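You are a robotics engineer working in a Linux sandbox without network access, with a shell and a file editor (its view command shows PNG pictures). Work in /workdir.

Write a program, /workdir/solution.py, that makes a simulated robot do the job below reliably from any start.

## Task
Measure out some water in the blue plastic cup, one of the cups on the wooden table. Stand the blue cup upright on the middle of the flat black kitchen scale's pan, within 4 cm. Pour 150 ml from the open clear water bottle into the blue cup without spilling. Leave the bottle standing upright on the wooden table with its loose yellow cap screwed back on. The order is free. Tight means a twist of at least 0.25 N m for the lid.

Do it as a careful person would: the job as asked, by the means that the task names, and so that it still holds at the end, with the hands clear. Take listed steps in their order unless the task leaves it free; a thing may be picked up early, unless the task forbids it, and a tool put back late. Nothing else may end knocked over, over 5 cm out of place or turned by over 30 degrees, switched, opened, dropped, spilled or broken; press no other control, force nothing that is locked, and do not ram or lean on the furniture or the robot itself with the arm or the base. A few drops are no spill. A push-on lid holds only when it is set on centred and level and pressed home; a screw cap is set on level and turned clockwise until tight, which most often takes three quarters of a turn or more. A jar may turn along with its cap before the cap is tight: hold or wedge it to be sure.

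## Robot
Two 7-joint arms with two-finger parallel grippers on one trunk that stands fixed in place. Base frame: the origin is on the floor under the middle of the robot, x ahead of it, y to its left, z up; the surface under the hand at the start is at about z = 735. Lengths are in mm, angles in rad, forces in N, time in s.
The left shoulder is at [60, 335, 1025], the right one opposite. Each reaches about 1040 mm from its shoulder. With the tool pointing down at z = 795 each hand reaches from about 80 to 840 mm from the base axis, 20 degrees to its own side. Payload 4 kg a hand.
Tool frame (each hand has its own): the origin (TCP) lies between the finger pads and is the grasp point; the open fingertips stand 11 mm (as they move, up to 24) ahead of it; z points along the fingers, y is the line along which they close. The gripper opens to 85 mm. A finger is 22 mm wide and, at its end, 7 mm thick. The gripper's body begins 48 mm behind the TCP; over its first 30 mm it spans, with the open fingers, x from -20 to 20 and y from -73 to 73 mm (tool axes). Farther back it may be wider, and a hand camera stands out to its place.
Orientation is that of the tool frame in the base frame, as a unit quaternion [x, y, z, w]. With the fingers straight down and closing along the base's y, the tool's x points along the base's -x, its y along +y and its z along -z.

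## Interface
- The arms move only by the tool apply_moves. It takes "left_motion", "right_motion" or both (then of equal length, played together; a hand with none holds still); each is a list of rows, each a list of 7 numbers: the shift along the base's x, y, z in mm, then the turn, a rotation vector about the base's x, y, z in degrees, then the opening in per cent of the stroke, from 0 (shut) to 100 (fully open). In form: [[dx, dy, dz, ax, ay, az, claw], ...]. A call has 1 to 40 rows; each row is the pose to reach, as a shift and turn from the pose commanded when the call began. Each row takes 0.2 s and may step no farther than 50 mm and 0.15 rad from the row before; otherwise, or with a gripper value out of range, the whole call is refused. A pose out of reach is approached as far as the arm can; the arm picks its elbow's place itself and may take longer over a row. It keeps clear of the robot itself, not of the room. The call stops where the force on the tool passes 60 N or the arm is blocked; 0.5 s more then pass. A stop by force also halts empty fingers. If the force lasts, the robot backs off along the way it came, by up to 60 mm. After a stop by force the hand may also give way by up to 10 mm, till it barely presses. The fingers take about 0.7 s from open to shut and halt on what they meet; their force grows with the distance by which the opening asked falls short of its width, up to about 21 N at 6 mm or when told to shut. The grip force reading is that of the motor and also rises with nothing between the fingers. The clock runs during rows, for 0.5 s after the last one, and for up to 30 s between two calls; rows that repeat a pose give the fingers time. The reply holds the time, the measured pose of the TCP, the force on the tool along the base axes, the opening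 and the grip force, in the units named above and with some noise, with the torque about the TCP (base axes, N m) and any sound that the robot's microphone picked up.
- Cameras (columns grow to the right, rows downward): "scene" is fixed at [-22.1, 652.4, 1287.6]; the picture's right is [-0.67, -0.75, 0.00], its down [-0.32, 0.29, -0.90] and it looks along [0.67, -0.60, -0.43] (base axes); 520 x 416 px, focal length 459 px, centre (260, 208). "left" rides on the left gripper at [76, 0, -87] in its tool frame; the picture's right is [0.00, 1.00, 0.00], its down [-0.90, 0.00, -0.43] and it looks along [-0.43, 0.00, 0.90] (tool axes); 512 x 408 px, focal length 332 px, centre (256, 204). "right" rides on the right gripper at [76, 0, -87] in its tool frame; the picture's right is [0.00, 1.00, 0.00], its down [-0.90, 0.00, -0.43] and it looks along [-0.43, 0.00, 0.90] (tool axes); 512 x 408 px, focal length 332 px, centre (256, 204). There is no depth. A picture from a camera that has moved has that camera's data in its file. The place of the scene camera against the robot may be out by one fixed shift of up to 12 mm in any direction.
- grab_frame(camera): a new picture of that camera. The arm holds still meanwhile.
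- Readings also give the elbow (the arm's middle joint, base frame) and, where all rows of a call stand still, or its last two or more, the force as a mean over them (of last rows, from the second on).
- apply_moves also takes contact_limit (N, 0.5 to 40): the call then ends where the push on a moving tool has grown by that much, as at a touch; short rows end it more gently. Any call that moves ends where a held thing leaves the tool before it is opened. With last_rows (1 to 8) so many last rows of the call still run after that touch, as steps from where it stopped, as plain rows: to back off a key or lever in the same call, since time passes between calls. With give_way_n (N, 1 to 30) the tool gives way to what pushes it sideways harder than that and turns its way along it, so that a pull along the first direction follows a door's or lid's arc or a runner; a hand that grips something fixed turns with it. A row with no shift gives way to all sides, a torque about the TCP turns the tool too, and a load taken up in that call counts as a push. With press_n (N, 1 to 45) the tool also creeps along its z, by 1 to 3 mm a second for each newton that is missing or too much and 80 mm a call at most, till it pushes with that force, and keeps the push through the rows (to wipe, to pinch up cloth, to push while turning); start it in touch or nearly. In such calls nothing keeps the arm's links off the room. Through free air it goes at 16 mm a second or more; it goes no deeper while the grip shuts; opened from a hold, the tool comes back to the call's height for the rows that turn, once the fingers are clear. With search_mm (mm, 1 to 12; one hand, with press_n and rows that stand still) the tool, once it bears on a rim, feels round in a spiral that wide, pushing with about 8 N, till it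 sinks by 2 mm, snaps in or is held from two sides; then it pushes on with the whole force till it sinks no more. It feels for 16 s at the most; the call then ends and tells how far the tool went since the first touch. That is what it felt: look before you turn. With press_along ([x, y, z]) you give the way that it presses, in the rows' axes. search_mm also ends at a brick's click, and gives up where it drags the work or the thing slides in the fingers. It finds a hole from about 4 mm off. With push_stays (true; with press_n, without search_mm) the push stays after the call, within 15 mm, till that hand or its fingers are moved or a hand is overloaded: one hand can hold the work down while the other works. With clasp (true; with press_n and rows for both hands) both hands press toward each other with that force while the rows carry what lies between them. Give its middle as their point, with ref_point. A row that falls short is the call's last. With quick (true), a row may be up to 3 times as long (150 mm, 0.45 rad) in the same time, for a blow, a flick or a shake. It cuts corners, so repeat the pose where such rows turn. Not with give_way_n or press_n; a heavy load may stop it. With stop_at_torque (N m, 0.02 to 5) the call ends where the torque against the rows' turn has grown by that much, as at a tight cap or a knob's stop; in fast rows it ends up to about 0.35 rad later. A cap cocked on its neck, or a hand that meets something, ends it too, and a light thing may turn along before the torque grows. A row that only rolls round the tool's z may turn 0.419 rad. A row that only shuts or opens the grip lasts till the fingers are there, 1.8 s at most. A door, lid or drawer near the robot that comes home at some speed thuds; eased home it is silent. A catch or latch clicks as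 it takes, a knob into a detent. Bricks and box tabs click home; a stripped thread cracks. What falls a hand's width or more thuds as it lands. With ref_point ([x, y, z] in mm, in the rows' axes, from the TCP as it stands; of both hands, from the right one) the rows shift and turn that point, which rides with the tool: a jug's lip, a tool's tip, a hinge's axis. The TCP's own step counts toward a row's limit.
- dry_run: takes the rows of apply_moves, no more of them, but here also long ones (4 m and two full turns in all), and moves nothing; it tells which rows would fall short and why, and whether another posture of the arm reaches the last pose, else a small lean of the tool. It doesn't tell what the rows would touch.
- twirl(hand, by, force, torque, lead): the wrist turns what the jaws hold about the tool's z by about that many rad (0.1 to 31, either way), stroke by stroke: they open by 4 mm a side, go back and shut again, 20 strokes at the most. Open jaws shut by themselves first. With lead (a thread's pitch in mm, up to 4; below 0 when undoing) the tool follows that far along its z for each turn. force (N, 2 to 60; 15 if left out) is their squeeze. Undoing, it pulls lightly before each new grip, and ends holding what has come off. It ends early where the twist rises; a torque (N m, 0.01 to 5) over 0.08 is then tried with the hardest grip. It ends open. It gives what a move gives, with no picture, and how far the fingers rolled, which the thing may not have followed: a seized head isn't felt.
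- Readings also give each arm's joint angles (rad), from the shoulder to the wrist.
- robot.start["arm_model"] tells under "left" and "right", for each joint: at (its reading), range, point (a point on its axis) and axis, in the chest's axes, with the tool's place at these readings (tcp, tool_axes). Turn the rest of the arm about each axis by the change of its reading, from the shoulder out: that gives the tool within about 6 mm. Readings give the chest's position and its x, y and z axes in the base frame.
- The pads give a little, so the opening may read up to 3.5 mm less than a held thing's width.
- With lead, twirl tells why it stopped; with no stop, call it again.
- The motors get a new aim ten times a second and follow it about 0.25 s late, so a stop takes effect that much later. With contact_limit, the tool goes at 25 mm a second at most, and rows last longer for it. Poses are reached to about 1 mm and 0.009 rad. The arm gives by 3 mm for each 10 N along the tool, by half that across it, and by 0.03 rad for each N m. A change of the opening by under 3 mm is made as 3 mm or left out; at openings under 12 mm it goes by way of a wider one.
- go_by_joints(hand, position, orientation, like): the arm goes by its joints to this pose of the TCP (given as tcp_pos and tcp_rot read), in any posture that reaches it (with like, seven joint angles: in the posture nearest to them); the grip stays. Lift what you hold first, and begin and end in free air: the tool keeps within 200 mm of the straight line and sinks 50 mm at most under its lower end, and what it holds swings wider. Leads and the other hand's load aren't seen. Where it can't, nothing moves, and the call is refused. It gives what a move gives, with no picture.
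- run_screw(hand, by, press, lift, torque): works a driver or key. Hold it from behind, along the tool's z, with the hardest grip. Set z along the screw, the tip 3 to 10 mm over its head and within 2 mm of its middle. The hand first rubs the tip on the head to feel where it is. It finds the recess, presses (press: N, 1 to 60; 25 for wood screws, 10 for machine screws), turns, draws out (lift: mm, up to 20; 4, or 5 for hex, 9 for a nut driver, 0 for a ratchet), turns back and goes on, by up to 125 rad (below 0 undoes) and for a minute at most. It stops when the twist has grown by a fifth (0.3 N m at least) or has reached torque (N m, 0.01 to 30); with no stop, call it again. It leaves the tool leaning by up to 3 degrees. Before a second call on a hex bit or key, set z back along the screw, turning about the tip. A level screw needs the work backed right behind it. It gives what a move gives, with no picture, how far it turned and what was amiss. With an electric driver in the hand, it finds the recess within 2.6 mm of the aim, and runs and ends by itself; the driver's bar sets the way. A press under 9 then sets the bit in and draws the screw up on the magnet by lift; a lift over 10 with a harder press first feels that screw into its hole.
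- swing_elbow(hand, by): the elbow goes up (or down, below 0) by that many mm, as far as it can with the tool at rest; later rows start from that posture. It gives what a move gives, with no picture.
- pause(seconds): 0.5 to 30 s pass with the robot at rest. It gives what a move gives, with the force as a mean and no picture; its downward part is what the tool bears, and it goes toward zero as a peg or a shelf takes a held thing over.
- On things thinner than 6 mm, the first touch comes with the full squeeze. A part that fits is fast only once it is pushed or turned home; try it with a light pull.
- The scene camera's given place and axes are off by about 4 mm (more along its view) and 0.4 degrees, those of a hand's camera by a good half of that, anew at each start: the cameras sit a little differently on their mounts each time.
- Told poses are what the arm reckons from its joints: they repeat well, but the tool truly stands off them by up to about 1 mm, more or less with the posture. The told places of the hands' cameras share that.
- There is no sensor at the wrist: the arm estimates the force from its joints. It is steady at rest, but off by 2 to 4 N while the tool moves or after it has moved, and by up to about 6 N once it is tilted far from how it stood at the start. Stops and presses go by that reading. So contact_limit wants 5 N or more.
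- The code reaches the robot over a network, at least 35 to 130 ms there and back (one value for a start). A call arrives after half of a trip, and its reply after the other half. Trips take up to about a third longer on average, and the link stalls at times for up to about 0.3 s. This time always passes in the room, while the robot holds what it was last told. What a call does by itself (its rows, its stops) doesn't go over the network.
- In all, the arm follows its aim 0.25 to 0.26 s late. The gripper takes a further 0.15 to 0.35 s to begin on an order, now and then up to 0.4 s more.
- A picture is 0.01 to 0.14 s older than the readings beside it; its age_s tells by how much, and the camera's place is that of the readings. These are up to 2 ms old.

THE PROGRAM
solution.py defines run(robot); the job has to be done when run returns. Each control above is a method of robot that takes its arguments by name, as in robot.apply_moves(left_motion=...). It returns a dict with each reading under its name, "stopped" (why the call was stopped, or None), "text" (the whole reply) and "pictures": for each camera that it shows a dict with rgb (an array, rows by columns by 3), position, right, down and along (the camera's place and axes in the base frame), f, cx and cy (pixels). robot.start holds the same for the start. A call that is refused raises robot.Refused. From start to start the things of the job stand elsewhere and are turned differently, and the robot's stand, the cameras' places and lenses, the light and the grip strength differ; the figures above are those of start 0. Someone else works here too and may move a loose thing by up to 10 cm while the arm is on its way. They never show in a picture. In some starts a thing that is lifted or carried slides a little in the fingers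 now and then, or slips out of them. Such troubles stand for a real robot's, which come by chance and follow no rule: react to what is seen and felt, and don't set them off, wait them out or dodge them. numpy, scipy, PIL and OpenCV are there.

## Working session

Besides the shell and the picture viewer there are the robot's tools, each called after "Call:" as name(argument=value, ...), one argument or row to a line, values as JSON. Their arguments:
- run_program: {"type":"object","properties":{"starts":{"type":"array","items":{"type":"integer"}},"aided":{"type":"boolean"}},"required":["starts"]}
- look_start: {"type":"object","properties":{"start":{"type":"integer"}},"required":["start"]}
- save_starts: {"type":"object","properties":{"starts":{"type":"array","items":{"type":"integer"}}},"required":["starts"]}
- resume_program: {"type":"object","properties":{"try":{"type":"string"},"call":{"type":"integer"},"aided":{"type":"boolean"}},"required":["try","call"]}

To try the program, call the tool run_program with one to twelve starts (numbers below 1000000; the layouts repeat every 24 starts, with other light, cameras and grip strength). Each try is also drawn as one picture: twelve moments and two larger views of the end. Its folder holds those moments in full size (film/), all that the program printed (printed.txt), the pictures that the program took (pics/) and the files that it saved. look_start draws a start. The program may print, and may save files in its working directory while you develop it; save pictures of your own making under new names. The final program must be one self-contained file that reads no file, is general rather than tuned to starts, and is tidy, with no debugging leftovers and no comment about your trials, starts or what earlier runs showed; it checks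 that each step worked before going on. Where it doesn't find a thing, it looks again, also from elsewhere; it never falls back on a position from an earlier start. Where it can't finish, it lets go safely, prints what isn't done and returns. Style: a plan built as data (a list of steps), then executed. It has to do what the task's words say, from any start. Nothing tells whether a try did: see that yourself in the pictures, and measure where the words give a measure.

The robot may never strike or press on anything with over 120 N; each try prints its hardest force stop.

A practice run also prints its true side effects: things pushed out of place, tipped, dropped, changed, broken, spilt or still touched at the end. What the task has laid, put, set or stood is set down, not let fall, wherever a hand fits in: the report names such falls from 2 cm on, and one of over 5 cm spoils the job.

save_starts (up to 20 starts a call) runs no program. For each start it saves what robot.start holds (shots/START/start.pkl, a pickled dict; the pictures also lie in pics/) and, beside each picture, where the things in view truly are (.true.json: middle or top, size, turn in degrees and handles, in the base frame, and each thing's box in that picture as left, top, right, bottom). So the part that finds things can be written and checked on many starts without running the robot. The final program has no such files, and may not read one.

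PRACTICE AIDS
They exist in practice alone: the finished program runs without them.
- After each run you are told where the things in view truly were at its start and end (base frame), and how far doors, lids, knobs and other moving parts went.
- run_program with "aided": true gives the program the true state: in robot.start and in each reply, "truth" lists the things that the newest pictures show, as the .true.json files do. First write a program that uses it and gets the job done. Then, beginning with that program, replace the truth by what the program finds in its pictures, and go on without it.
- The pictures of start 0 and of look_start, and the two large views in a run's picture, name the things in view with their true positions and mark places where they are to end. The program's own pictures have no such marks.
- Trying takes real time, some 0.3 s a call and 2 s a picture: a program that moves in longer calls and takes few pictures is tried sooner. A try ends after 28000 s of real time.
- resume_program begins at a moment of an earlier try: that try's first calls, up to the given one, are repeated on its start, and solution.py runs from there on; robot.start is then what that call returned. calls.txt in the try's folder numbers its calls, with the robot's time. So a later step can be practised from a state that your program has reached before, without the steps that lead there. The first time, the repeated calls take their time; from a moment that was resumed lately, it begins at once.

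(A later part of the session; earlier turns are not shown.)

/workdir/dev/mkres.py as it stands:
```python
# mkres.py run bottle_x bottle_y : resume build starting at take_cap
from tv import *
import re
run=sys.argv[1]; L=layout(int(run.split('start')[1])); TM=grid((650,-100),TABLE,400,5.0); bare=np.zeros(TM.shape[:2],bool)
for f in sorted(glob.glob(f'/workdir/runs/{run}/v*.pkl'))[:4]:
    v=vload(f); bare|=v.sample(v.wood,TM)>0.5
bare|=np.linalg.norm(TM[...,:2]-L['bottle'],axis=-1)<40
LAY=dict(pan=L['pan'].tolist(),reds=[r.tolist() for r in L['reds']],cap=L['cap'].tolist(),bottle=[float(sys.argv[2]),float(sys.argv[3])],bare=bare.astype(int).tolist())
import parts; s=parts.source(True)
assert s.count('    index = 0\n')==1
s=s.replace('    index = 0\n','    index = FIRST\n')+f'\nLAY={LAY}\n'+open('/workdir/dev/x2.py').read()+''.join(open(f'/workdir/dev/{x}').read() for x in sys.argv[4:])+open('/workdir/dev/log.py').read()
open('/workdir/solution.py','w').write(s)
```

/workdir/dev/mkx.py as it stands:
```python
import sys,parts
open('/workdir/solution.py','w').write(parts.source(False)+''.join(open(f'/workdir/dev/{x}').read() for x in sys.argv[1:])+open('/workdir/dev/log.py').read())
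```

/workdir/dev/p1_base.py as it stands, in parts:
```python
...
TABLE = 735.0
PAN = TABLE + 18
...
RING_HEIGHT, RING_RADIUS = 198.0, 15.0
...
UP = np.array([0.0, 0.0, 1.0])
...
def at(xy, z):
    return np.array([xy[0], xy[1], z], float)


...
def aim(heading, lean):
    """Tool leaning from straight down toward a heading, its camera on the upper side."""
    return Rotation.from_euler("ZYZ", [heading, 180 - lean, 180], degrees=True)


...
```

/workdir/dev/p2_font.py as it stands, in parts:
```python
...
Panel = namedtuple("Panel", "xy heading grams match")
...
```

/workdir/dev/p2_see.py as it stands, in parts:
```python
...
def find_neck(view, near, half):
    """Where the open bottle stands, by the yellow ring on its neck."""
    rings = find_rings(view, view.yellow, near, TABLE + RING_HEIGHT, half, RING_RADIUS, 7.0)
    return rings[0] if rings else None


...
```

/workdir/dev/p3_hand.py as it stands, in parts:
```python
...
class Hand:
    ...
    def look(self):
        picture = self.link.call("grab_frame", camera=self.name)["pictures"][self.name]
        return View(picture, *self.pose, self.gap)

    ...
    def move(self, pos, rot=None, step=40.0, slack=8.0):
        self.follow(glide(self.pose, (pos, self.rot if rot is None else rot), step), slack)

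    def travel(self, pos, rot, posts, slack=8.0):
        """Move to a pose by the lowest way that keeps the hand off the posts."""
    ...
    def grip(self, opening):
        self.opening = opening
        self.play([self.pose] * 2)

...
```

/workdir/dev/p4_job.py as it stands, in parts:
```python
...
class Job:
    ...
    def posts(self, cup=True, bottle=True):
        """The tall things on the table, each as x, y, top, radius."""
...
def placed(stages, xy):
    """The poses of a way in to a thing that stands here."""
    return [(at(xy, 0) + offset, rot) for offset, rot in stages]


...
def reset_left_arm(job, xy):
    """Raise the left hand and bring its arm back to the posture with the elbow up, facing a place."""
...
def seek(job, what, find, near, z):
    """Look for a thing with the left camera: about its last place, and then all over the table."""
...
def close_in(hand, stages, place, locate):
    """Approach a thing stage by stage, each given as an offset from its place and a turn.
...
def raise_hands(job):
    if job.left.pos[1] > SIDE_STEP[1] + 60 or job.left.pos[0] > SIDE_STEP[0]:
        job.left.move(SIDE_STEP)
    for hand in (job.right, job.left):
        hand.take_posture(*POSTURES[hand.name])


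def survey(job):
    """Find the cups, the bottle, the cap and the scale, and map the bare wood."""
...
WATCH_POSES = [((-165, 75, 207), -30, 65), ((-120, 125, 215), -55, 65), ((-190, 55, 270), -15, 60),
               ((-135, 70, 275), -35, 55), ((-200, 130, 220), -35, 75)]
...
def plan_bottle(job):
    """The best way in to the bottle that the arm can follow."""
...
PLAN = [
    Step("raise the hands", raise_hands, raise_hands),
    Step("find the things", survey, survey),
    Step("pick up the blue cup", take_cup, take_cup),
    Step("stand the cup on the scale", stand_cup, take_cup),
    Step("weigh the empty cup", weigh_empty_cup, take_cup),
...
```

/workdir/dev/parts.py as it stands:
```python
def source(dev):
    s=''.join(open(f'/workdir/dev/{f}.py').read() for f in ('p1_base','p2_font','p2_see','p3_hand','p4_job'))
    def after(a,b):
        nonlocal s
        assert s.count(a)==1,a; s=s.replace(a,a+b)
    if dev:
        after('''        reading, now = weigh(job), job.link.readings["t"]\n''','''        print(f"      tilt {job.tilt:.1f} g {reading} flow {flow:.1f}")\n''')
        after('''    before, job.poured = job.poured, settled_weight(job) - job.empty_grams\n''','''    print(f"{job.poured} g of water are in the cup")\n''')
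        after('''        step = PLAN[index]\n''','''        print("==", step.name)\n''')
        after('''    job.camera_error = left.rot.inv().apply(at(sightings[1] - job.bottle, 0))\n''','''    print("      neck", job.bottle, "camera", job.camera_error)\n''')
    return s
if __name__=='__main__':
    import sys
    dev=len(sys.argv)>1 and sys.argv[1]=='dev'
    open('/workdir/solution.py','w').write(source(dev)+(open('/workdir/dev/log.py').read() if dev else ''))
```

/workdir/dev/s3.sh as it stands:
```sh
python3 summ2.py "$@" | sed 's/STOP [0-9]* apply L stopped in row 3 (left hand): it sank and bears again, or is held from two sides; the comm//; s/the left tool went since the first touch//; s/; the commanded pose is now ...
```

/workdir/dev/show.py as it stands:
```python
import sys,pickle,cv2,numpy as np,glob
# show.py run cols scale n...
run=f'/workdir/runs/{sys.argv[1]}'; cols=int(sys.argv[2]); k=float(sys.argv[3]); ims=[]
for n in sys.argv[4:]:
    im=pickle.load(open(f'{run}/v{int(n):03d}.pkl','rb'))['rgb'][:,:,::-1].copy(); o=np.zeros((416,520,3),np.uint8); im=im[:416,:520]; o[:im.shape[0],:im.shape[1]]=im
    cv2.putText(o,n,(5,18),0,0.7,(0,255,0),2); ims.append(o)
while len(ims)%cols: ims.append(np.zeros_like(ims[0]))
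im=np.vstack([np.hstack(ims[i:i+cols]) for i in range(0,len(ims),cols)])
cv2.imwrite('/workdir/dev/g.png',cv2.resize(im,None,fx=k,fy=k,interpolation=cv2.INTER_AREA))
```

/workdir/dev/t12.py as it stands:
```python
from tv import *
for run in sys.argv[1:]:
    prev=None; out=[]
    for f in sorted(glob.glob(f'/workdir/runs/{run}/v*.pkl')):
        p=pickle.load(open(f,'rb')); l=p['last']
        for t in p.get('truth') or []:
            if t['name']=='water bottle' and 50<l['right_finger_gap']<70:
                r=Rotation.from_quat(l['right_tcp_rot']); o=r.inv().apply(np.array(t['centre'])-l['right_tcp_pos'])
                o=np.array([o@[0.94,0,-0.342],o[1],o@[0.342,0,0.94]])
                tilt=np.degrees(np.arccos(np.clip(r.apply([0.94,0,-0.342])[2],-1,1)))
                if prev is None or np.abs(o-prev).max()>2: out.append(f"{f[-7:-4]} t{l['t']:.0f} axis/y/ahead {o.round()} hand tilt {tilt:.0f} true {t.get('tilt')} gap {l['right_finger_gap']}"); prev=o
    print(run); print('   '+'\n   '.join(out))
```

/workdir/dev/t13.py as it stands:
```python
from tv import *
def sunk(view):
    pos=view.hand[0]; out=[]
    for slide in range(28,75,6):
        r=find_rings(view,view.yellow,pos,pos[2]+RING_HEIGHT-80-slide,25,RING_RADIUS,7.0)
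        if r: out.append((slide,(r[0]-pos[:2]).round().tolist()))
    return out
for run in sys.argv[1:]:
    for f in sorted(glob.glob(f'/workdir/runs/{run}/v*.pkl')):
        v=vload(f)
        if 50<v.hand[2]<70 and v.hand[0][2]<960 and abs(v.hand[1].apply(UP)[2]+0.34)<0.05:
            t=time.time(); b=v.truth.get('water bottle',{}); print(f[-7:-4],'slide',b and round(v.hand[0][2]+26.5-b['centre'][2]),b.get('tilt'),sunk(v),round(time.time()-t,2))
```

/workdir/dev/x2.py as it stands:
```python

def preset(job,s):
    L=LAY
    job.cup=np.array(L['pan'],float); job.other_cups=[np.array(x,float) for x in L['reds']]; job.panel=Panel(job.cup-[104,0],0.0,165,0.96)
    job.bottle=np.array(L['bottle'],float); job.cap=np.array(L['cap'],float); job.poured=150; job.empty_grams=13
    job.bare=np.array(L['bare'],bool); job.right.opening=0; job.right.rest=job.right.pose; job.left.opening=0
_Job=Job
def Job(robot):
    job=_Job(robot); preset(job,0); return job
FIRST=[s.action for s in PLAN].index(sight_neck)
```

Call:
run_program(
  starts=[72,66],
  aided=true,
)

```text
start 72: the program ran to its end; ended at 308 s after 271 calls; force stops 0; side effects: none; picture: runs/027_start72/film.png
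truly, at the start (base frame, mm): blue plastic cup middle [861.0, 275.0, 795.0], turned 162.0 degrees; kitchen scale pan top [838.0, -20.0, 753.0], turned -90.0 degrees; water bottle middle [523.0, 6.0, 841.0], turned -110.0 degrees; wooden table extension top [764.0, -160.0, 735.0], turned -90.0 degrees; emergency stop button middle [625.0, 588.0, 1090.0], slid to 0.0 (shut 0.0, open 8.0); enable button middle [555.0, 574.0, 853.0], slid to -0.0 (shut 0.0, open 4.0); round file middle [484.0, -214.0, 747.0], turned -78.0 degrees; solder spool middle [448.0, 663.0, 750.0], turned -90.0 degrees
truly, at the end (base frame, mm): blue plastic cup middle [839.0, -19.0, 813.0], turned 130.0 degrees; water bottle middle [538.0, -71.0, 841.0], turned -129.0 degrees; wooden table extension top [764.0, -160.0, 735.0], turned -90.0 degrees; lid middle [538.0, -71.0, 945.0], turned 149.0 degrees; cup marked SCREWS middle [540.0, -430.0, 795.0], turned -90.0 degrees; cup marked SPARE middle [710.0, 150.0, 795.0], turned -90.0 degrees; kitchen scale tare button middle [734.0, -75.0, 754.0], slid to -0.0 (shut 0.0, open 2.0); kitchen scale middle [820.0, -20.0, 744.0], turned -90.0 degrees; round file middle [484.0, -214.0, 747.0], turned -78.0 degrees; circuit board middle [710.0, -350.0, 741.0], turned -90.0 degrees; sponge middle [720.0, -180.0, 751.0]; angle bracket middle [500.0, 110.0, 750.0], turned -65.0 degrees
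truly, parts that move: emergency stop button slides from 0 (shut) to 8 (open) mm: 0 at the start, 0 to 0 on the way, 0 at the end; enable button slides from 0 (shut) to 4 (open) mm: -0 at the start, -0 to -0 on the way, -0 at the end; kitchen scale tare button slides from 0 (shut) to 2 (open) mm: -0 at the start, -0 to -0 on the way, -0 at the end; temperature dial turns from 0 (shut) to 270 (open) degrees: 0 at the start, 0 to 0 on the way, 0 at the end; station power switch turns from -10 (shut) to 10 (open) degrees: -10 at the start, -10 to -10 on the way, -10 at the end
Could not pick up the cap: stopped in row 6 (left hand): the held thing left the tool; the commanded pose is now the measured one
The cap is on the bottle and the cup holds 150 g of water.

start 66: the program ran to its end; ended at 278 s after 249 calls; force stops 0; side effects: none; picture: runs/027_start66/film.png
truly, at the start (base frame, mm): blue plastic cup middle [935.0, 200.0, 795.0], turned -17.0 degrees; kitchen scale pan top [788.0, -70.0, 753.0], turned -90.0 degrees; water bottle middle [424.0, -51.0, 841.0], turned -53.0 degrees; wooden table extension top [714.0, -210.0, 735.0], turned -90.0 degrees; round file middle [434.0, -264.0, 747.0], turned -78.0 degrees; angle bracket middle [450.0, 60.0, 750.0], turned -65.0 degrees; lid middle [550.0, 20.0, 741.0], turned -90.0 degrees; cup marked SPARE middle [660.0, 100.0, 795.0], turned -90.0 degrees; sponge middle [670.0, -230.0, 751.0]; kitchen scale tare button middle [684.0, -125.0, 754.0], slid to -0.0 (shut 0.0, open 2.0); enable button middle [505.0, 524.0, 853.0], slid to -0.0 (shut 0.0, open 4.0); cup marked SCREWS middle [490.0, -480.0, 795.0], turned -90.0 degrees
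truly, at the end (base frame, mm): blue plastic cup middle [791.0, -75.0, 813.0], turned -49.0 degrees; kitchen scale pan top [788.0, -70.0, 753.0], turned -90.0 degrees; water bottle middle [487.0, -116.0, 841.0], turned -60.0 degrees; wooden table extension top [714.0, -210.0, 735.0], turned -90.0 degrees; lid middle [487.0, -116.0, 945.0], turned 16.0 degrees; cup marked SPARE middle [660.0, 100.0, 795.0], turned -90.0 degrees; cup marked SCREWS middle [490.0, -480.0, 795.0], turned -90.0 degrees; kitchen scale tare button middle [684.0, -125.0, 754.0], slid to -0.0 (shut 0.0, open 2.0); kitchen scale middle [770.0, -70.0, 744.0], turned -90.0 degrees; round file middle [434.0, -264.0, 747.0], turned -78.0 degrees; circuit board middle [660.0, -400.0, 741.0], turned -90.0 degrees; sponge middle [670.0, -230.0, 751.0]; angle bracket middle [450.0, 60.0, 750.0], turned -65.0 degrees
truly, parts that move: kitchen scale tare button slides from 0 (shut) to 2 (open) mm: -0 at the start, -0 to -0 on the way, -0 at the end; enable button slides from 0 (shut) to 4 (open) mm: -0 at the start, -0 to -0 on the way, -0 at the end; station power switch turns from -10 (shut) to 10 (open) degrees: -10 at the start, -10 to -10 on the way, -10 at the end; temperature dial turns from 0 (shut) to 270 (open) degrees: 0 at the start, 0 to 0 on the way, 0 at the end
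The cap is on the bottle and the cup holds 148 g of water.
```

```bash
cd /workdir/dev; bash s3.sh 027; python3 t12.py 027_start72 027_start66; grep -h "left the tool" ../runs/0[12]*/log.txt | grep apply | cut -c1-90,170-230; grep -l "left the tool" ../runs/0[12]*/log.txt
```

```text
027_start66 pour ['148'] roll 4.52 z 963.8; SLIDE w [6. 3. 5.]
027_start72 pour ['150'] ; Could not pick up the cap: stopped in row 6 (left hand): the held thing left the tool; roll 4.503 z 963.1; SLIDE w [6. 1. 2.]
027_start72
   060 t85 axis/y/ahead [27.  1. -3.] hand tilt 0 true 0 gap 60.8
   082 t98 axis/y/ahead [23.  0. -3.] hand tilt 0 true 0 gap 60.8
027_start66
   060 t88 axis/y/ahead [26.  0.  4.] hand tilt 0 true 0 gap 58.4
   197 t169 axis/y/ahead [21. -0.  1.] hand tilt 0 true 3 gap 58.4
   206 t180 axis/y/ahead [19. -0.  5.] hand tilt 0 true 0 gap 58.4
163 apply L 16  t 182.8 [550.7, 69.6, 933.0] gap 0.0 F [0.2, 0.6, -0.7] q [ 0.5  0.7  0.1  thing left the tool; the commanded pose is now the {'heard':
17 apply L 16  t 210.1 [550.7, 68.4, 920.5] gap 0.0 F [-0.2, 2.6, 1.7] q [ 0.5  0.7  0.1  thing left the tool; the commanded pose is now the {'heard': 
164 apply L 14  t 191.1 [501.9, 71.1, 829.2] gap 0.0 F [-2.3, 1.5, 1.6] q [ 0.5  0.7 -0.  thing left the tool; the commanded pose is now the  
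166 apply L 14  t 212.1 [496.1, 20.1, 847.2] gap 0.0 F [-0.7, -0.1, -2.3] q [ 0.4  0.8 -0.d thing left the tool; the commanded pose is now the  
25 apply L 16  t 47.7 [882.6, -50.5, 893.9] gap 0.0 F [-0.2, 2.7, -3.4] q [ 0.6  1.1  0.2 thing left the tool; the commanded pose is now the  
25 apply L 18  t 47.4 [842.0, 87.6, 888.8] gap 0.0 F [-0.6, -0.1, 0.4] q [ 0.5  1.   0.3  thing left the tool; the commanded pose is now the 
172 apply L 14  t 205.5 [547.9, 73.2, 991.8] gap 0.0 F [0.3, -1.1, -2.5] q [ 0.3  0.7 -0.4d thing left the tool; the commanded pose is now the {'heard'
231 apply L 14  t 209.1 [601.6, 67.8, 841.1] gap 5.2 F [-0.7, -1.1, -0.5] q [ 0.3  0.9 -0.d thing left the tool; the commanded pose is now the  
../runs/014_start38/log.txt
../runs/016_start38/log.txt
../runs/018_start52/log.txt
../runs/024_start67/log.txt
../runs/024_start79/log.txt
../runs/025_start72/log.txt
../runs/025_start74/log.txt
../runs/027_start72/log.txt
```

```bash
cd /workdir/dev; cat > x6.py <<'E'
_Job2=Job
def Job(robot):
    job=_Job2(robot); job.poured=0; job.cup=np.array([840.,-16.]); job.left.opening=85
    job.panel=Panel(np.array([734.,-20.]),0.0,13,0.96)
    o,h,l=WATCH_POSES[0]; job.watch_pose=at(job.pan,PAN)+o,aim(h,l)
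    job.right.rest=job.right.pos-[0,0,61],job.right.rot
    return job
FIRST=[s.action for s in PLAN].index(pour)
E
python3 mkres.py 025_start72 523 6 x6.py
```

```text
(no output)
```

Call:
resume_program(
  try="025_start72",
  call=73,
  aided=true,
)

```text
start 72: the program ran to its end; ended at 401 s after 245 calls; force stops 0; side effects: none; picture: runs/028_start72/film.png
truly, at the start (base frame, mm): blue plastic cup middle [861.0, 275.0, 795.0], turned 162.0 degrees; kitchen scale pan top [838.0, -20.0, 753.0], turned -90.0 degrees; water bottle middle [523.0, 6.0, 841.0], turned -110.0 degrees; wooden table extension top [764.0, -160.0, 735.0], turned -90.0 degrees; emergency stop button middle [625.0, 588.0, 1090.0], slid to 0.0 (shut 0.0, open 8.0); enable button middle [555.0, 574.0, 853.0], slid to -0.0 (shut 0.0, open 4.0); round file middle [484.0, -214.0, 747.0], turned -78.0 degrees; solder spool middle [448.0, 663.0, 750.0], turned -90.0 degrees
truly, at the end (base frame, mm): blue plastic cup middle [840.0, -16.0, 813.0], turned 135.0 degrees; kitchen scale pan top [838.0, -20.0, 753.0], turned -90.0 degrees; water bottle middle [533.0, 22.0, 841.0], turned -96.0 degrees; wooden table extension top [764.0, -160.0, 735.0], turned -90.0 degrees; round file middle [484.0, -214.0, 747.0], turned -78.0 degrees; lid middle [600.0, 70.0, 741.0], turned -90.0 degrees; angle bracket middle [500.0, 110.0, 750.0], turned -65.0 degrees; kitchen scale tare button middle [734.0, -75.0, 754.0], slid to -0.0 (shut 0.0, open 2.0); cup marked SPARE middle [710.0, 150.0, 795.0], turned -90.0 degrees; sponge middle [720.0, -180.0, 751.0]; kitchen scale middle [820.0, -20.0, 744.0], turned -90.0 degrees; cup marked SCREWS middle [540.0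, -430.0, 795.0], turned -90.0 degrees
truly, parts that move: emergency stop button slides from 0 (shut) to 8 (open) mm: 0 at the start, 0 to 0 on the way, 0 at the end; enable button slides from 0 (shut) to 4 (open) mm: -0 at the start, -0 to -0 on the way, -0 at the end; kitchen scale tare button slides from 0 (shut) to 2 (open) mm: -0 at the start, -0 to -0 on the way, -0 at the end
Could not pour the water: the bottle has slid down in the fingers
Could not pour the water: the bottle has slid down in the fingers
Could not pour the water: the bottle has slid down in the fingers
Could not pour the water: the bottle has slid down in the fingers
Could not pour the water: the bottle has slid down in the fingers
Could not pour the water: the bottle has slid down in the fingers
Could not pour the water: the bottle has slid down in the fingers
Could not pour the water: the bottle has slid down in the fingers
Not done: pour the water; stand the bottle on the table; sight the bottle's neck; pick up the cap; set the cap on the bottle; screw the cap tight; take the hand
```

```bash
cd /workdir/dev; cut -c1-130 ../runs/028_start72/log.txt | head -75
```

```text
== pour the water
1 go_by L 0  t 106.9 [745.6, 22.1, 1125.5] gap 84.8 F [-1.5, 0.5, 1.1] q [ 0.6  0.6  0.4  1.  -0.3  0.9  0.2] e [ 265  200 1368]  
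2 look right  [blue  [840.0, -16.0, 813.0] 0] [water [521.0, 4.0, 842.0] 1] [lid [600.0, 70.0, 741.0] 0]
Could not pour the water: the bottle has slid down in the fingers
== pick up the bottle
3 apply R 16 {'contact_limit': 6} t 108.0 [523.9, 8.1, 877.0] gap 60.8 F [2.4, 0.3, 0.0] q [-0.5  1.4 -1.2  2.1  0.3 -0.3  1.1] e 
4 apply R 2  t 109.6 [523.8, 8.2, 876.9] gap 85.3 F [2.8, 0.6, 1.4] q [-0.5  1.4 -1.2  2.1  0.3 -0.3  1.1] e [ 408 -550 1114]  
5 apply R 15  t 113.1 [497.5, -62.3, 1067.0] gap 85.3 F [2.6, 1.3, 0.4] q [-0.9  1.  -1.6  2.1  0.2  0.1  0.9] e [ 272 -612 1254] 
6 apply R 11  t 115.9 [509.8, -334.6, 1124.6] gap 85.3 F [2.6, -1.2, -0.5] q [-1.3  0.5 -1.5  1.6  0.1  1.1  0.7] e [  94 -512 140
7 go_by L 0  t 118.1 [538.3, -2.6, 1125.2] gap 84.8 F [0.3, -0.4, 0.9] q [ 0.6  0.5  0.   1.  -0.   1.4  0. ] e [ 218  228 1401]  
8 apply L 1  t 118.8 [527.1, 5.5, 1124.5] gap 84.8 F [2.1, -0.8, 0.8] q [ 0.6  0.4 -0.   1.1  0.   1.4  0. ] e [ 206  236 1408]  
9 look left  [water [520.0, 5.0, 841.0] 0]
10 dry every row is in reach
11 apply R 12  t 122.0 [495.2, -63.5, 994.8] gap 85.3 F [1.2, 1.9, -1.8] q [-0.8  1.1 -1.4  2.2  0.3 -0.   1. ] e [ 306 -618 1209]
12 apply R 1  t 122.8 [496.2, -64.3, 994.9] gap 85.3 F [0.9, 2.1, -1.7] q [-0.8  1.1 -1.4  2.2  0.3 -0.   1. ] e [ 305 -618 1209] 
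13 look left 
14 apply R 4  t 124.2 [496.3, -60.5, 945.3] gap 85.3 F [2.5, -0.2, 1.5] q [-0.8  1.2 -1.3  2.2  0.4 -0.1  1.1] e [ 331 -619 1167] 
15 look left 
16 apply R 3  t 125.5 [498.8, -54.6, 900.0] gap 85.3 F [2.2, -0.7, 0.5] q [-0.7  1.3 -1.2  2.2  0.4 -0.2  1.1] e [ 354 -612 1131] 
17 look left 
18 apply R 3  t 126.8 [501.6, -46.9, 859.5] gap 85.3 F [3.6, -0.1, -0.4] q [-0.7  1.4 -1.1  2.2  0.5 -0.2  1.1] e [ 370 -606 1094]
19 look left 
20 apply R 3  t 128.1 [507.7, -30.7, 829.4] gap 85.3 F [3.7, 0.5, 0.1] q [-0.6  1.5 -1.1  2.1  0.5 -0.3  1.2] e [ 389 -590 1063]  
21 look left 
22 apply R 3  t 129.4 [520.9, 7.9, 814.3] gap 85.3 F [0.6, 1.9, -0.3] q [-0.5  1.5 -1.1  2.1  0.5 -0.3  1.2] e [ 418 -549 1058]  
23 look left 
24 apply R 2  t 131.4 [521.6, 7.4, 815.6] gap 60.8 F [0.6, 2.2, -0.1] q [-0.5  1.5 -1.1  2.1  0.5 -0.3  1.2] e [ 418 -549 1058]  
25 apply R 6  t 133.1 [521.7, 7.2, 875.1] gap 60.8 F [2.7, 1.9, -4.7] q [-0.5  1.4 -1.1  2.1  0.4 -0.3  1.1] e [ 407 -547 1121]  
== pour the water
26 go_by L 0  t 135.3 [745.6, 22.8, 1124.9] gap 84.8 F [0.2, -3.4, 1.9] q [ 0.6  0.6  0.4  1.  -0.3  0.9  0.2] e [ 265  201 1369] 
27 look right  [water [521.0, 5.0, 901.0] 0]
28 apply R 1  t 136.2 [534.5, 1.4, 875.5] gap 60.8 F [0.9, 2.1, -3.8] q [-0.5  1.3 -1.1  2.1  0.4 -0.3  1.1] e [ 406 -548 1124]  
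29 look right  [water [533.0, -1.0, 901.0] 0]
30 apply R 2  t 137.5 [562.6, -12.4, 874.2] gap 60.3 F [2.7, 0.9, -3.9] q [-0.5  1.3 -1.1  2.1  0.3 -0.4  1.1] e [ 407 -544 1131] 
31 look right  [water [561.0, -15.0, 898.0] 0]
32 apply R 3  t 138.8 [602.8, -30.6, 875.3] gap 60.3 F [2.3, -0.3, -2.1] q [-0.5  1.3 -1.1  2.1  0.2 -0.5  1.1] e [ 409 -535 1142]
33 look right  [kitch [838.0, -20.0, 753.0] None] [water [601.0, -33.0, 899.0] 0]
34 apply R 3  t 140.1 [640.9, -48.6, 874.7] gap 59.6 F [2.4, -1.0, -1.5] q [-0.5  1.3 -1.1  2.   0.2 -0.6  1.1] e [ 413 -522 1149]
35 look right  [water [638.0, -51.0, 898.0] 0]
36 apply R 3  t 141.4 [670.5, -62.7, 874.8] gap 59.6 F [2.9, -0.5, -4.2] q [-0.4  1.3 -1.   2.   0.1 -0.7  1. ] e [ 418 -509 1155]
37 look right  [water [668.0, -65.0, 898.0] 0]
38 apply R 1  t 142.3 [684.0, -69.0, 874.3] gap 59.6 F [1.6, -0.4, -5.1] q [-0.4  1.3 -1.   2.   0.1 -0.7  1. ] e [ 419 -505 1156]
39 look right  [water [681.0, -71.0, 897.0] 1]
40 apply R 1  t 143.3 [694.4, -73.9, 875.7] gap 59.6 F [2.0, -0.8, -3.4] q [-0.4  1.3 -1.   2.   0.  -0.8  1. ] e [ 421 -498 1160]
41 look right  [water [692.0, -76.0, 899.0] 0]
Could not pour the water: the bottle has slid down in the fingers
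== pick up the bottle
42 apply R 6  t 145.2 [694.6, -74.4, 935.7] gap 59.6 F [3.6, 0.3, -2.5] q [-0.4  1.1 -1.1  2.  -0.1 -0.7  1. ] e [ 396 -495 1218] 
43 apply R 2  t 146.1 [672.1, -63.1, 936.3] gap 59.6 F [4.6, -0.4, -3.2] q [-0.5  1.1 -1.1  2.  -0.  -0.6  1. ] e [ 392 -504 1216]
44 apply R 3  t 147.3 [630.8, -44.3, 934.6] gap 59.6 F [4.2, 0.3, -4.0] q [-0.5  1.1 -1.1  2.1  0.1 -0.5  1.1] e [ 387 -526 1203] 
45 apply R 2  t 148.2 [607.9, -33.7, 935.5] gap 59.2 F [1.0, 0.0, -5.0] q [-0.5  1.2 -1.2  2.1  0.1 -0.5  1.1] e [ 385 -532 1199] 
46 apply R 2  t 149.4 [585.3, -22.9, 936.0] gap 59.2 F [0.9, 1.5, -2.9] q [-0.6  1.2 -1.2  2.1  0.1 -0.4  1.1] e [ 383 -539 1195] 
47 apply R 3  t 150.5 [544.0, -2.5, 936.5] gap 59.2 F [1.1, 2.0, -4.8] q [-0.6  1.2 -1.2  2.1  0.2 -0.3  1.1] e [ 385 -546 1182]  
48 apply R 2  t 151.5 [522.2, 6.8, 935.1] gap 59.2 F [1.5, 0.7, -3.4] q [-0.6  1.2 -1.2  2.1  0.2 -0.2  1.1] e [ 387 -550 1173]  
49 apply R 31 {'contact_limit': 6} t 158.2 [522.2, 7.7, 825.2] gap 59.2 F [2.4, 2.0, -3.4] q [-0.5  1.5 -1.1  2.1  0.4 -0.3  1.2] 
50 apply R 2  t 159.7 [522.0, 7.2, 825.3] gap 84.8 F [2.2, 2.3, 0.0] q [-0.5  1.5 -1.1  2.1  0.4 -0.3  1.2] e [ 416 -552 1061]  
51 apply R 15  t 163.3 [496.5, -63.5, 1015.4] gap 84.8 F [1.6, 1.8, -0.9] q [-0.9  1.1 -1.5  2.2  0.2  0.   1. ] e [ 295 -616 1225
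52 apply R 11  t 166.0 [509.6, -335.2, 1125.4] gap 84.8 F [2.9, 0.2, 0.4] q [-1.3  0.4 -1.5  1.6  0.1  1.1  0.7] e [  92 -504 1407
53 go_by L 0  t 168.2 [537.1, -4.2, 1125.5] gap 84.8 F [1.9, -1.3, 0.7] q [ 0.6  0.5  0.   1.  -0.   1.4  0. ] e [ 218  227 1401] 
54 apply L 1  t 169.0 [525.8, 4.6, 1124.2] gap 84.8 F [-0.2, -1.4, 1.6] q [ 0.6  0.4 -0.   1.1 -0.   1.4  0. ] e [ 207  236 1408] 
55 look left  [water [523.0, 10.0, 841.0] 0]
56 dry every row is in reach
57 apply R 12  t 172.2 [497.7, -59.1, 995.0] gap 84.8 F [2.2, -0.6, -0.6] q [-0.8  1.1 -1.4  2.2  0.2 -0.1  1. ] e [ 310 -614 1209
58 apply R 1  t 172.9 [497.9, -59.5, 995.1] gap 84.8 F [2.3, -0.9, -0.7] q [-0.8  1.1 -1.4  2.2  0.2 -0.   1. ] e [ 310 -615 1207]
59 look left 
60 apply R 4  t 174.4 [499.4, -55.3, 944.2] gap 84.8 F [3.8, -0.8, -0.1] q [-0.8  1.2 -1.3  2.2  0.3 -0.1  1.1] e [ 336 -613 1169]
61 look left 
62 apply R 3  t 175.7 [501.5, -50.1, 900.4] gap 84.8 F [3.3, 1.4, -0.5] q [-0.7  1.3 -1.2  2.2  0.4 -0.2  1.1] e [ 357 -609 1129] 
63 look left 
64 apply R 3  t 177.3 [503.7, -42.3, 859.1] gap 84.8 F [2.4, 0.5, 0.0] q [-0.7  1.4 -1.1  2.2  0.4 -0.2  1.2] e [ 374 -602 1091]  
65 look left 
66 apply R 3  t 178.6 [510.3, -26.5, 829.4] gap 84.8 F [2.2, 2.3, 0.5] q [-0.6  1.5 -1.1  2.1  0.4 -0.3  1.2] e [ 391 -587 1062]  
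67 look left 
68 apply R 3  t 179.9 [524.0, 12.3, 815.3] gap 84.8 F [3.5, 2.1, -0.6] q [-0.5  1.5 -1.1  2.   0.4 -0.3  1.2] e [ 419 -548 1050]  
69 look left 
```

```bash
cd /workdir/dev; python3 t13.py 028_start72 | grep -v "\[\]"; python3 show.py 028_start72 3 0.8 39 41 2
```

```text
002 slide 62 1 [(46, [-4.0, -14.0]), (52, [-1.0, -6.0]), (58, [-0.0, -4.0]), (64, [3.0, 3.0]), (70, [6.0, 10.0])] 0.22
139 slide 4 4 [(46, [-4.0, -1.0])] 0.12
237 slide 0 0 [(58, [-2.0, -6.0])] 0.13
```

View /workdir/dev/g.png

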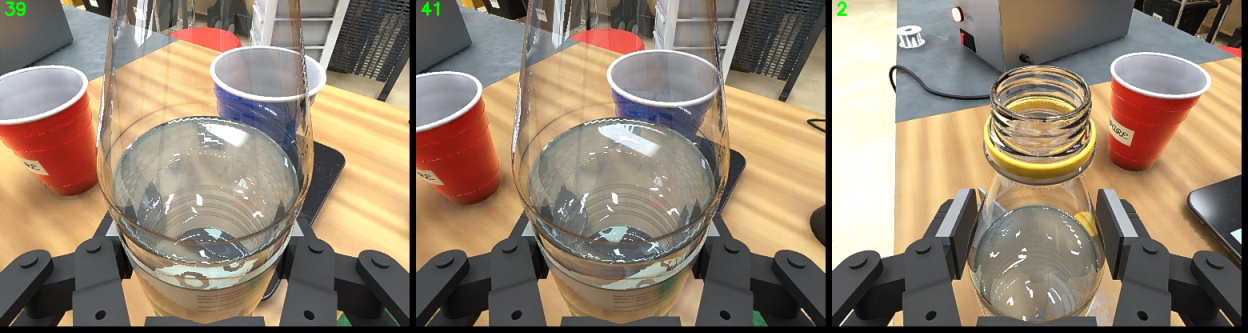

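```bash
cd /workdir/dev; cat > x7.py <<'E'
def run(robot):
    job=Job(robot); right=job.right; left=job.left
    raise_hands(job); survey(job)
    reset_left_arm(job, job.bottle)
    job.bottle = seek(job, "bottle", find_neck, job.bottle, TABLE + RING_HEIGHT)
    stages = plan_bottle(job)
    right.travel(*placed(stages, job.bottle)[0], job.posts(), slack=40)
    job.bottle, arrived = close_in(right, stages, job.bottle, lambda near: find_neck(left.look(), near, 150))
    if not arrived: return
    base=right.pos
    for s in (0,20,30,40,50,60):
        right.move(base+s*UP); right.grip(0); right.look(); right.grip(85)
E
python3 mkx.py x7.py
```

```text
(no output)
```

Call:
run_program(
  starts=[1,3,9,20,23,45],
  aided=true,
)

```text
start 1: the program ran to its end; ended at 71 s after 53 calls; force stops 0; side effects: none; picture: runs/029_start1/film.png
truly, at the start (base frame, mm): blue plastic cup middle [957.0, 177.0, 795.0], turned 139.0 degrees; kitchen scale pan top [788.0, -70.0, 753.0], turned -90.0 degrees; water bottle middle [542.0, 108.0, 841.0], turned 132.0 degrees; wooden table extension top [714.0, -210.0, 735.0], turned -90.0 degrees; round file middle [434.0, -264.0, 747.0], turned -78.0 degrees; lid middle [550.0, 20.0, 741.0], turned -90.0 degrees; angle bracket middle [450.0, 60.0, 750.0], turned -65.0 degrees; enable button middle [505.0, 524.0, 853.0], slid to -0.0 (shut 0.0, open 4.0)
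truly, at the end (base frame, mm): blue plastic cup middle [957.0, 177.0, 795.0], turned 139.0 degrees; kitchen scale pan top [788.0, -70.0, 753.0], turned -90.0 degrees; water bottle middle [543.0, 108.0, 841.0], turned 133.0 degrees; wooden table extension top [714.0, -210.0, 735.0], turned -90.0 degrees; cup marked SPARE middle [660.0, 100.0, 795.0], turned -90.0 degrees; lid middle [550.0, 20.0, 741.0], turned -90.0 degrees; kitchen scale middle [770.0, -70.0, 744.0], turned -90.0 degrees; round file middle [434.0, -264.0, 747.0], turned -78.0 degrees; sponge middle [670.0, -230.0, 751.0]; cabinet mains switch middle [510.0, 523.0, 762.0], turned to 10.0 degrees (shut -10.0, open 10.0); drive cabinet middle [707.0, 513.0, 905.0], turned -73.0 degrees
truly, parts that move: enable button slides from 0 (shut) to 4 (open) mm: -0 at the start, -0 to -0 on the way, -0 at the end; kitchen scale tare button slides from 0 (shut) to 2 (open) mm: -0 at the start, -0 to -0 on the way, -0 at the end; cabinet mains switch turns from -10 (shut) to 10 (open) degrees: 10 at the start, 10 to 10 on the way, 10 at the end

start 3: the program ran to its end; ended at 73 s after 53 calls; force stops 0; side effects: none; picture: runs/029_start3/film.png
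truly, at the start (base frame, mm): blue plastic cup middle [920.0, 172.0, 795.0], turned -37.0 degrees; kitchen scale pan top [788.0, -20.0, 753.0], turned -90.0 degrees; water bottle middle [480.0, 12.0, 841.0], turned 110.0 degrees; wooden table extension top [714.0, -160.0, 735.0], turned -90.0 degrees; round file middle [434.0, -214.0, 747.0], turned -78.0 degrees
truly, at the end (base frame, mm): blue plastic cup middle [920.0, 172.0, 795.0], turned -37.0 degrees; kitchen scale pan top [788.0, -20.0, 753.0], turned -90.0 degrees; water bottle middle [480.0, 13.0, 841.0], turned 111.0 degrees; wooden table extension top [714.0, -160.0, 735.0], turned -90.0 degrees; lid middle [550.0, 70.0, 741.0], turned -90.0 degrees; angle bracket middle [450.0, 110.0, 750.0], turned -65.0 degrees; round file middle [434.0, -214.0, 747.0], turned -78.0 degrees; cup marked SPARE middle [660.0, 150.0, 795.0], turned -90.0 degrees; kitchen scale tare button middle [684.0, -75.0, 754.0], slid to -0.0 (shut 0.0, open 2.0); sponge middle [670.0, -180.0, 751.0]; kitchen scale middle [770.0, -20.0, 744.0], turned -90.0 degrees; circuit board middle [660.0, -350.0, 741.0], turned -90.0 degrees; brass wool tip cleaner middle [840.0, -215.0, 750.0], turned -90.0 degrees; cup marked SCREWS middle [490.0, -430.0, 795.0], turned -90.0 degrees
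truly, parts that move: emergency stop button slides from 0 (shut) to 8 (open) mm: 0 at the start, 0 to 0 on the way, 0 at the end; kitchen scale tare button slides from 0 (shut) to 2 (open) mm: -0 at the start, -0 to -0 on the way, -0 at the end

start 9: the program ran to its end; ended at 74 s after 55 calls; force stops 0; side effects: none; picture: runs/029_start9/film.png
truly, at the start (base frame, mm): blue plastic cup middle [809.0, 119.0, 795.0], turned -94.0 degrees; kitchen scale pan top [738.0, -70.0, 753.0], turned -90.0 degrees; water bottle middle [361.0, -69.0, 841.0], turned -115.0 degrees; wooden table extension top [664.0, -210.0, 735.0], turned -90.0 degrees; round file middle [384.0, -264.0, 747.0], turned -78.0 degrees; cup marked SCREWS middle [440.0, -480.0, 795.0], turned -90.0 degrees; emergency stop button middle [525.0, 538.0, 1090.0], slid to 0.0 (shut 0.0, open 8.0); sponge middle [620.0, -230.0, 751.0]
truly, at the end (base frame, mm): blue plastic cup middle [809.0, 119.0, 795.0], turned -94.0 degrees; water bottle middle [361.0, -69.0, 841.0], turned -115.0 degrees; wooden table extension top [664.0, -210.0, 735.0], turned -90.0 degrees; angle bracket middle [400.0, 60.0, 750.0], turned -65.0 degrees; round file middle [384.0, -264.0, 747.0], turned -78.0 degrees; lid middle [500.0, 20.0, 741.0], turned -90.0 degrees; kitchen scale tare button middle [634.0, -125.0, 754.0], slid to -0.0 (shut 0.0, open 2.0); cup marked SPARE middle [610.0, 100.0, 795.0], turned -90.0 degrees; sponge middle [620.0, -230.0, 751.0]; kitchen scale middle [720.0, -70.0, 744.0], turned -90.0 degrees; cup marked SCREWS middle [440.0, -480.0, 795.0], turned -90.0 degrees; circuit board middle [610.0, -400.0, 741.0], turned -90.0 degrees
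truly, parts that move: emergency stop button slides from 0 (shut) to 8 (open) mm: 0 at the start, 0 to 0 on the way, 0 at the end; enable button slides from 0 (shut) to 4 (open) mm: -0 at the start, -0 to -0 on the way, -0 at the end; kitchen scale tare button slides from 0 (shut) to 2 (open) mm: -0 at the start, -0 to -0 on the way, -0 at the end

start 20: the program ran to its end; ended at 82 s after 59 calls; force stops 0; side effects: none; picture: runs/029_start20/film.png
truly, at the start (base frame, mm): blue plastic cup middle [659.0, 350.0, 795.0], turned -25.0 degrees; kitchen scale pan top [738.0, 30.0, 753.0], turned -90.0 degrees; water bottle middle [539.0, 3.0, 841.0], turned 155.0 degrees; wooden table extension top [664.0, -110.0, 735.0], turned -90.0 degrees; cup marked SPARE middle [610.0, 200.0, 795.0], turned -90.0 degrees; angle bracket middle [400.0, 160.0, 750.0], turned -65.0 degrees; lid middle [500.0, 120.0, 741.0], turned -90.0 degrees; emergency stop button middle [525.0, 638.0, 1090.0], slid to 0.0 (shut 0.0, open 8.0); round file middle [384.0, -164.0, 747.0], turned -78.0 degrees; cup marked SCREWS middle [440.0, -380.0, 795.0], turned -90.0 degrees; sponge middle [620.0, -130.0, 751.0]; drive cabinet middle [657.0, 613.0, 905.0], turned -73.0 degrees; kitchen scale tare button middle [634.0, -25.0, 754.0], slid to -0.0 (shut 0.0, open 2.0)
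truly, at the end (base frame, mm): blue plastic cup middle [659.0, 350.0, 795.0], turned -25.0 degrees; kitchen scale pan top [738.0, 30.0, 753.0], turned -90.0 degrees; water bottle middle [540.0, 2.0, 841.0], turned 155.0 degrees; wooden table extension top [664.0, -110.0, 735.0], turned -90.0 degrees; kitchen scale tare button middle [634.0, -25.0, 754.0], slid to -0.0 (shut 0.0, open 2.0); lid middle [500.0, 120.0, 741.0], turned -90.0 degrees; sponge middle [620.0, -130.0, 751.0]; kitchen scale middle [720.0, 30.0, 744.0], turned -90.0 degrees; cup marked SPARE middle [610.0, 200.0, 795.0], turned -90.0 degrees; round file middle [384.0, -164.0, 747.0], turned -78.0 degrees; angle bracket middle [400.0, 160.0, 750.0], turned -65.0 degrees; brass wool tip cleaner middle [790.0, -165.0, 750.0], turned -90.0 degrees; circuit board middle [610.0, -300.0, 741.0], turned -90.0 degrees; soldering iron middle [753.0, -260.0, 784.0], turned -90.0 degrees; iron rest middle [770.0, -260.0, 763.0], turned -90.0 degrees; cup marked SCREWS middle [440.0, -380.0, 795.0], turned -90.0 degrees
truly, parts that move: emergency stop button slides from 0 (shut) to 8 (open) mm: 0 at the start, 0 to 0 on the way, 0 at the end; kitchen scale tare button slides from 0 (shut) to 2 (open) mm: -0 at the start, -0 to -0 on the way, -0 at the end

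start 23: the program ran to its end; ended at 72 s after 53 calls; force stops 0; side effects: none; picture: runs/029_start23/film.png
truly, at the start (base frame, mm): blue plastic cup middle [849.0, 274.0, 795.0], turned 176.0 degrees; kitchen scale pan top [738.0, -70.0, 753.0], turned -90.0 degrees; water bottle middle [489.0, -291.0, 841.0], turned -115.0 degrees; wooden table extension top [664.0, -210.0, 735.0], turned -90.0 degrees; enable button middle [455.0, 524.0, 853.0], slid to -0.0 (shut 0.0, open 4.0); round file middle [384.0, -264.0, 747.0], turned -78.0 degrees; solder spool middle [348.0, 613.0, 750.0], turned -90.0 degrees; cabinet mains switch middle [459.0, 523.0, 762.0], turned to 10.0 degrees (shut -10.0, open 10.0); drive cabinet middle [657.0, 513.0, 905.0], turned -73.0 degrees; sponge middle [620.0, -230.0, 751.0]; kitchen scale tare button middle [634.0, -125.0, 754.0], slid to -0.0 (shut 0.0, open 2.0); lid middle [500.0, 20.0, 741.0], turned -90.0 degrees; cup marked SCREWS middle [440.0, -480.0, 795.0], turned -90.0 degrees; taped plastic cup middle [566.0, 694.0, 795.0], turned -90.0 degrees; angle bracket middle [400.0, 60.0, 750.0], turned -65.0 degrees
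truly, at the end (base frame, mm): blue plastic cup middle [849.0, 274.0, 795.0], turned 176.0 degrees; kitchen scale pan top [738.0, -70.0, 753.0], turned -90.0 degrees; water bottle middle [491.0, -290.0, 841.0], turned -115.0 degrees; wooden table extension top [664.0, -210.0, 735.0], turned -90.0 degrees; sponge middle [620.0, -230.0, 751.0]; round file middle [384.0, -264.0, 747.0], turned -78.0 degrees; circuit board middle [610.0, -400.0, 741.0], turned -90.0 degrees; cup marked SCREWS middle [440.0, -480.0, 795.0], turned -90.0 degrees; soldering iron middle [753.0, -360.0, 784.0], turned -90.0 degrees; iron rest middle [770.0, -360.0, 763.0], turned -90.0 degrees; brass wool tip cleaner middle [790.0, -265.0, 750.0], turned -90.0 degrees; lid middle [500.0, 20.0, 741.0], turned -90.0 degrees; kitchen scale middle [720.0, -70.0, 744.0], turned -90.0 degrees; steel parts dish middle [600.0, -600.0, 757.0], turned -90.0 degrees; station power switch middle [787.0, -488.0, 765.0], turned to -10.0 degrees (shut -10.0, open 10.0); angle bracket middle [400.0, 60.0, 750.0], turned -65.0 degrees
truly, parts that move: enable button slides from 0 (shut) to 4 (open) mm: -0 at the start, -0 to -0 on the way, -0 at the end; cabinet mains switch turns from -10 (shut) to 10 (open) degrees: 10 at the start, 10 to 10 on the way, 10 at the end; kitchen scale tare button slides from 0 (shut) to 2 (open) mm: -0 at the start, -0 to -0 on the way, -0 at the end; station power switch turns from -10 (shut) to 10 (open) degrees: -10 at the start, -10 to -10 on the way, -10 at the end; temperature dial turns from 0 (shut) to 270 (open) degrees: 0 at the start, 0 to 0 on the way, 0 at the end

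start 45: the program ran to its end; ended at 82 s after 59 calls; force stops 0; side effects: none; picture: runs/029_start45/film.png
truly, at the start (base frame, mm): blue plastic cup middle [700.0, 350.0, 795.0], turned 33.0 degrees; kitchen scale pan top [788.0, 30.0, 753.0], turned -90.0 degrees; water bottle middle [590.0, -8.0, 841.0], turned -155.0 degrees; wooden table extension top [714.0, -110.0, 735.0], turned -90.0 degrees; round file middle [434.0, -164.0, 747.0], turned -78.0 degrees
truly, at the end (base frame, mm): blue plastic cup middle [700.0, 350.0, 795.0], turned 33.0 degrees; kitchen scale pan top [788.0, 30.0, 753.0], turned -90.0 degrees; water bottle middle [591.0, -7.0, 841.0], turned -157.0 degrees; wooden table extension top [714.0, -110.0, 735.0], turned -90.0 degrees; kitchen scale tare button middle [684.0, -25.0, 754.0], slid to -0.0 (shut 0.0, open 2.0); lid middle [550.0, 120.0, 741.0], turned -90.0 degrees; sponge middle [670.0, -130.0, 751.0]; kitchen scale middle [770.0, 30.0, 744.0], turned -90.0 degrees; cup marked SPARE middle [660.0, 200.0, 795.0], turned -90.0 degrees; round file middle [434.0, -164.0, 747.0], turned -78.0 degrees; angle bracket middle [450.0, 160.0, 750.0], turned -65.0 degrees; brass wool tip cleaner middle [840.0, -165.0, 750.0], turned -90.0 degrees; circuit board middle [660.0, -300.0, 741.0], turned -90.0 degrees; soldering iron middle [803.0, -260.0, 784.0], turned -90.0 degrees; iron rest middle [820.0, -260.0, 763.0], turned -90.0 degrees; cup marked SCREWS middle [490.0, -380.0, 795.0], turned -90.0 degrees
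truly, parts that move: kitchen scale tare button slides from 0 (shut) to 2 (open) mm: -0 at the start, -0 to -0 on the way, -0 at the end
```

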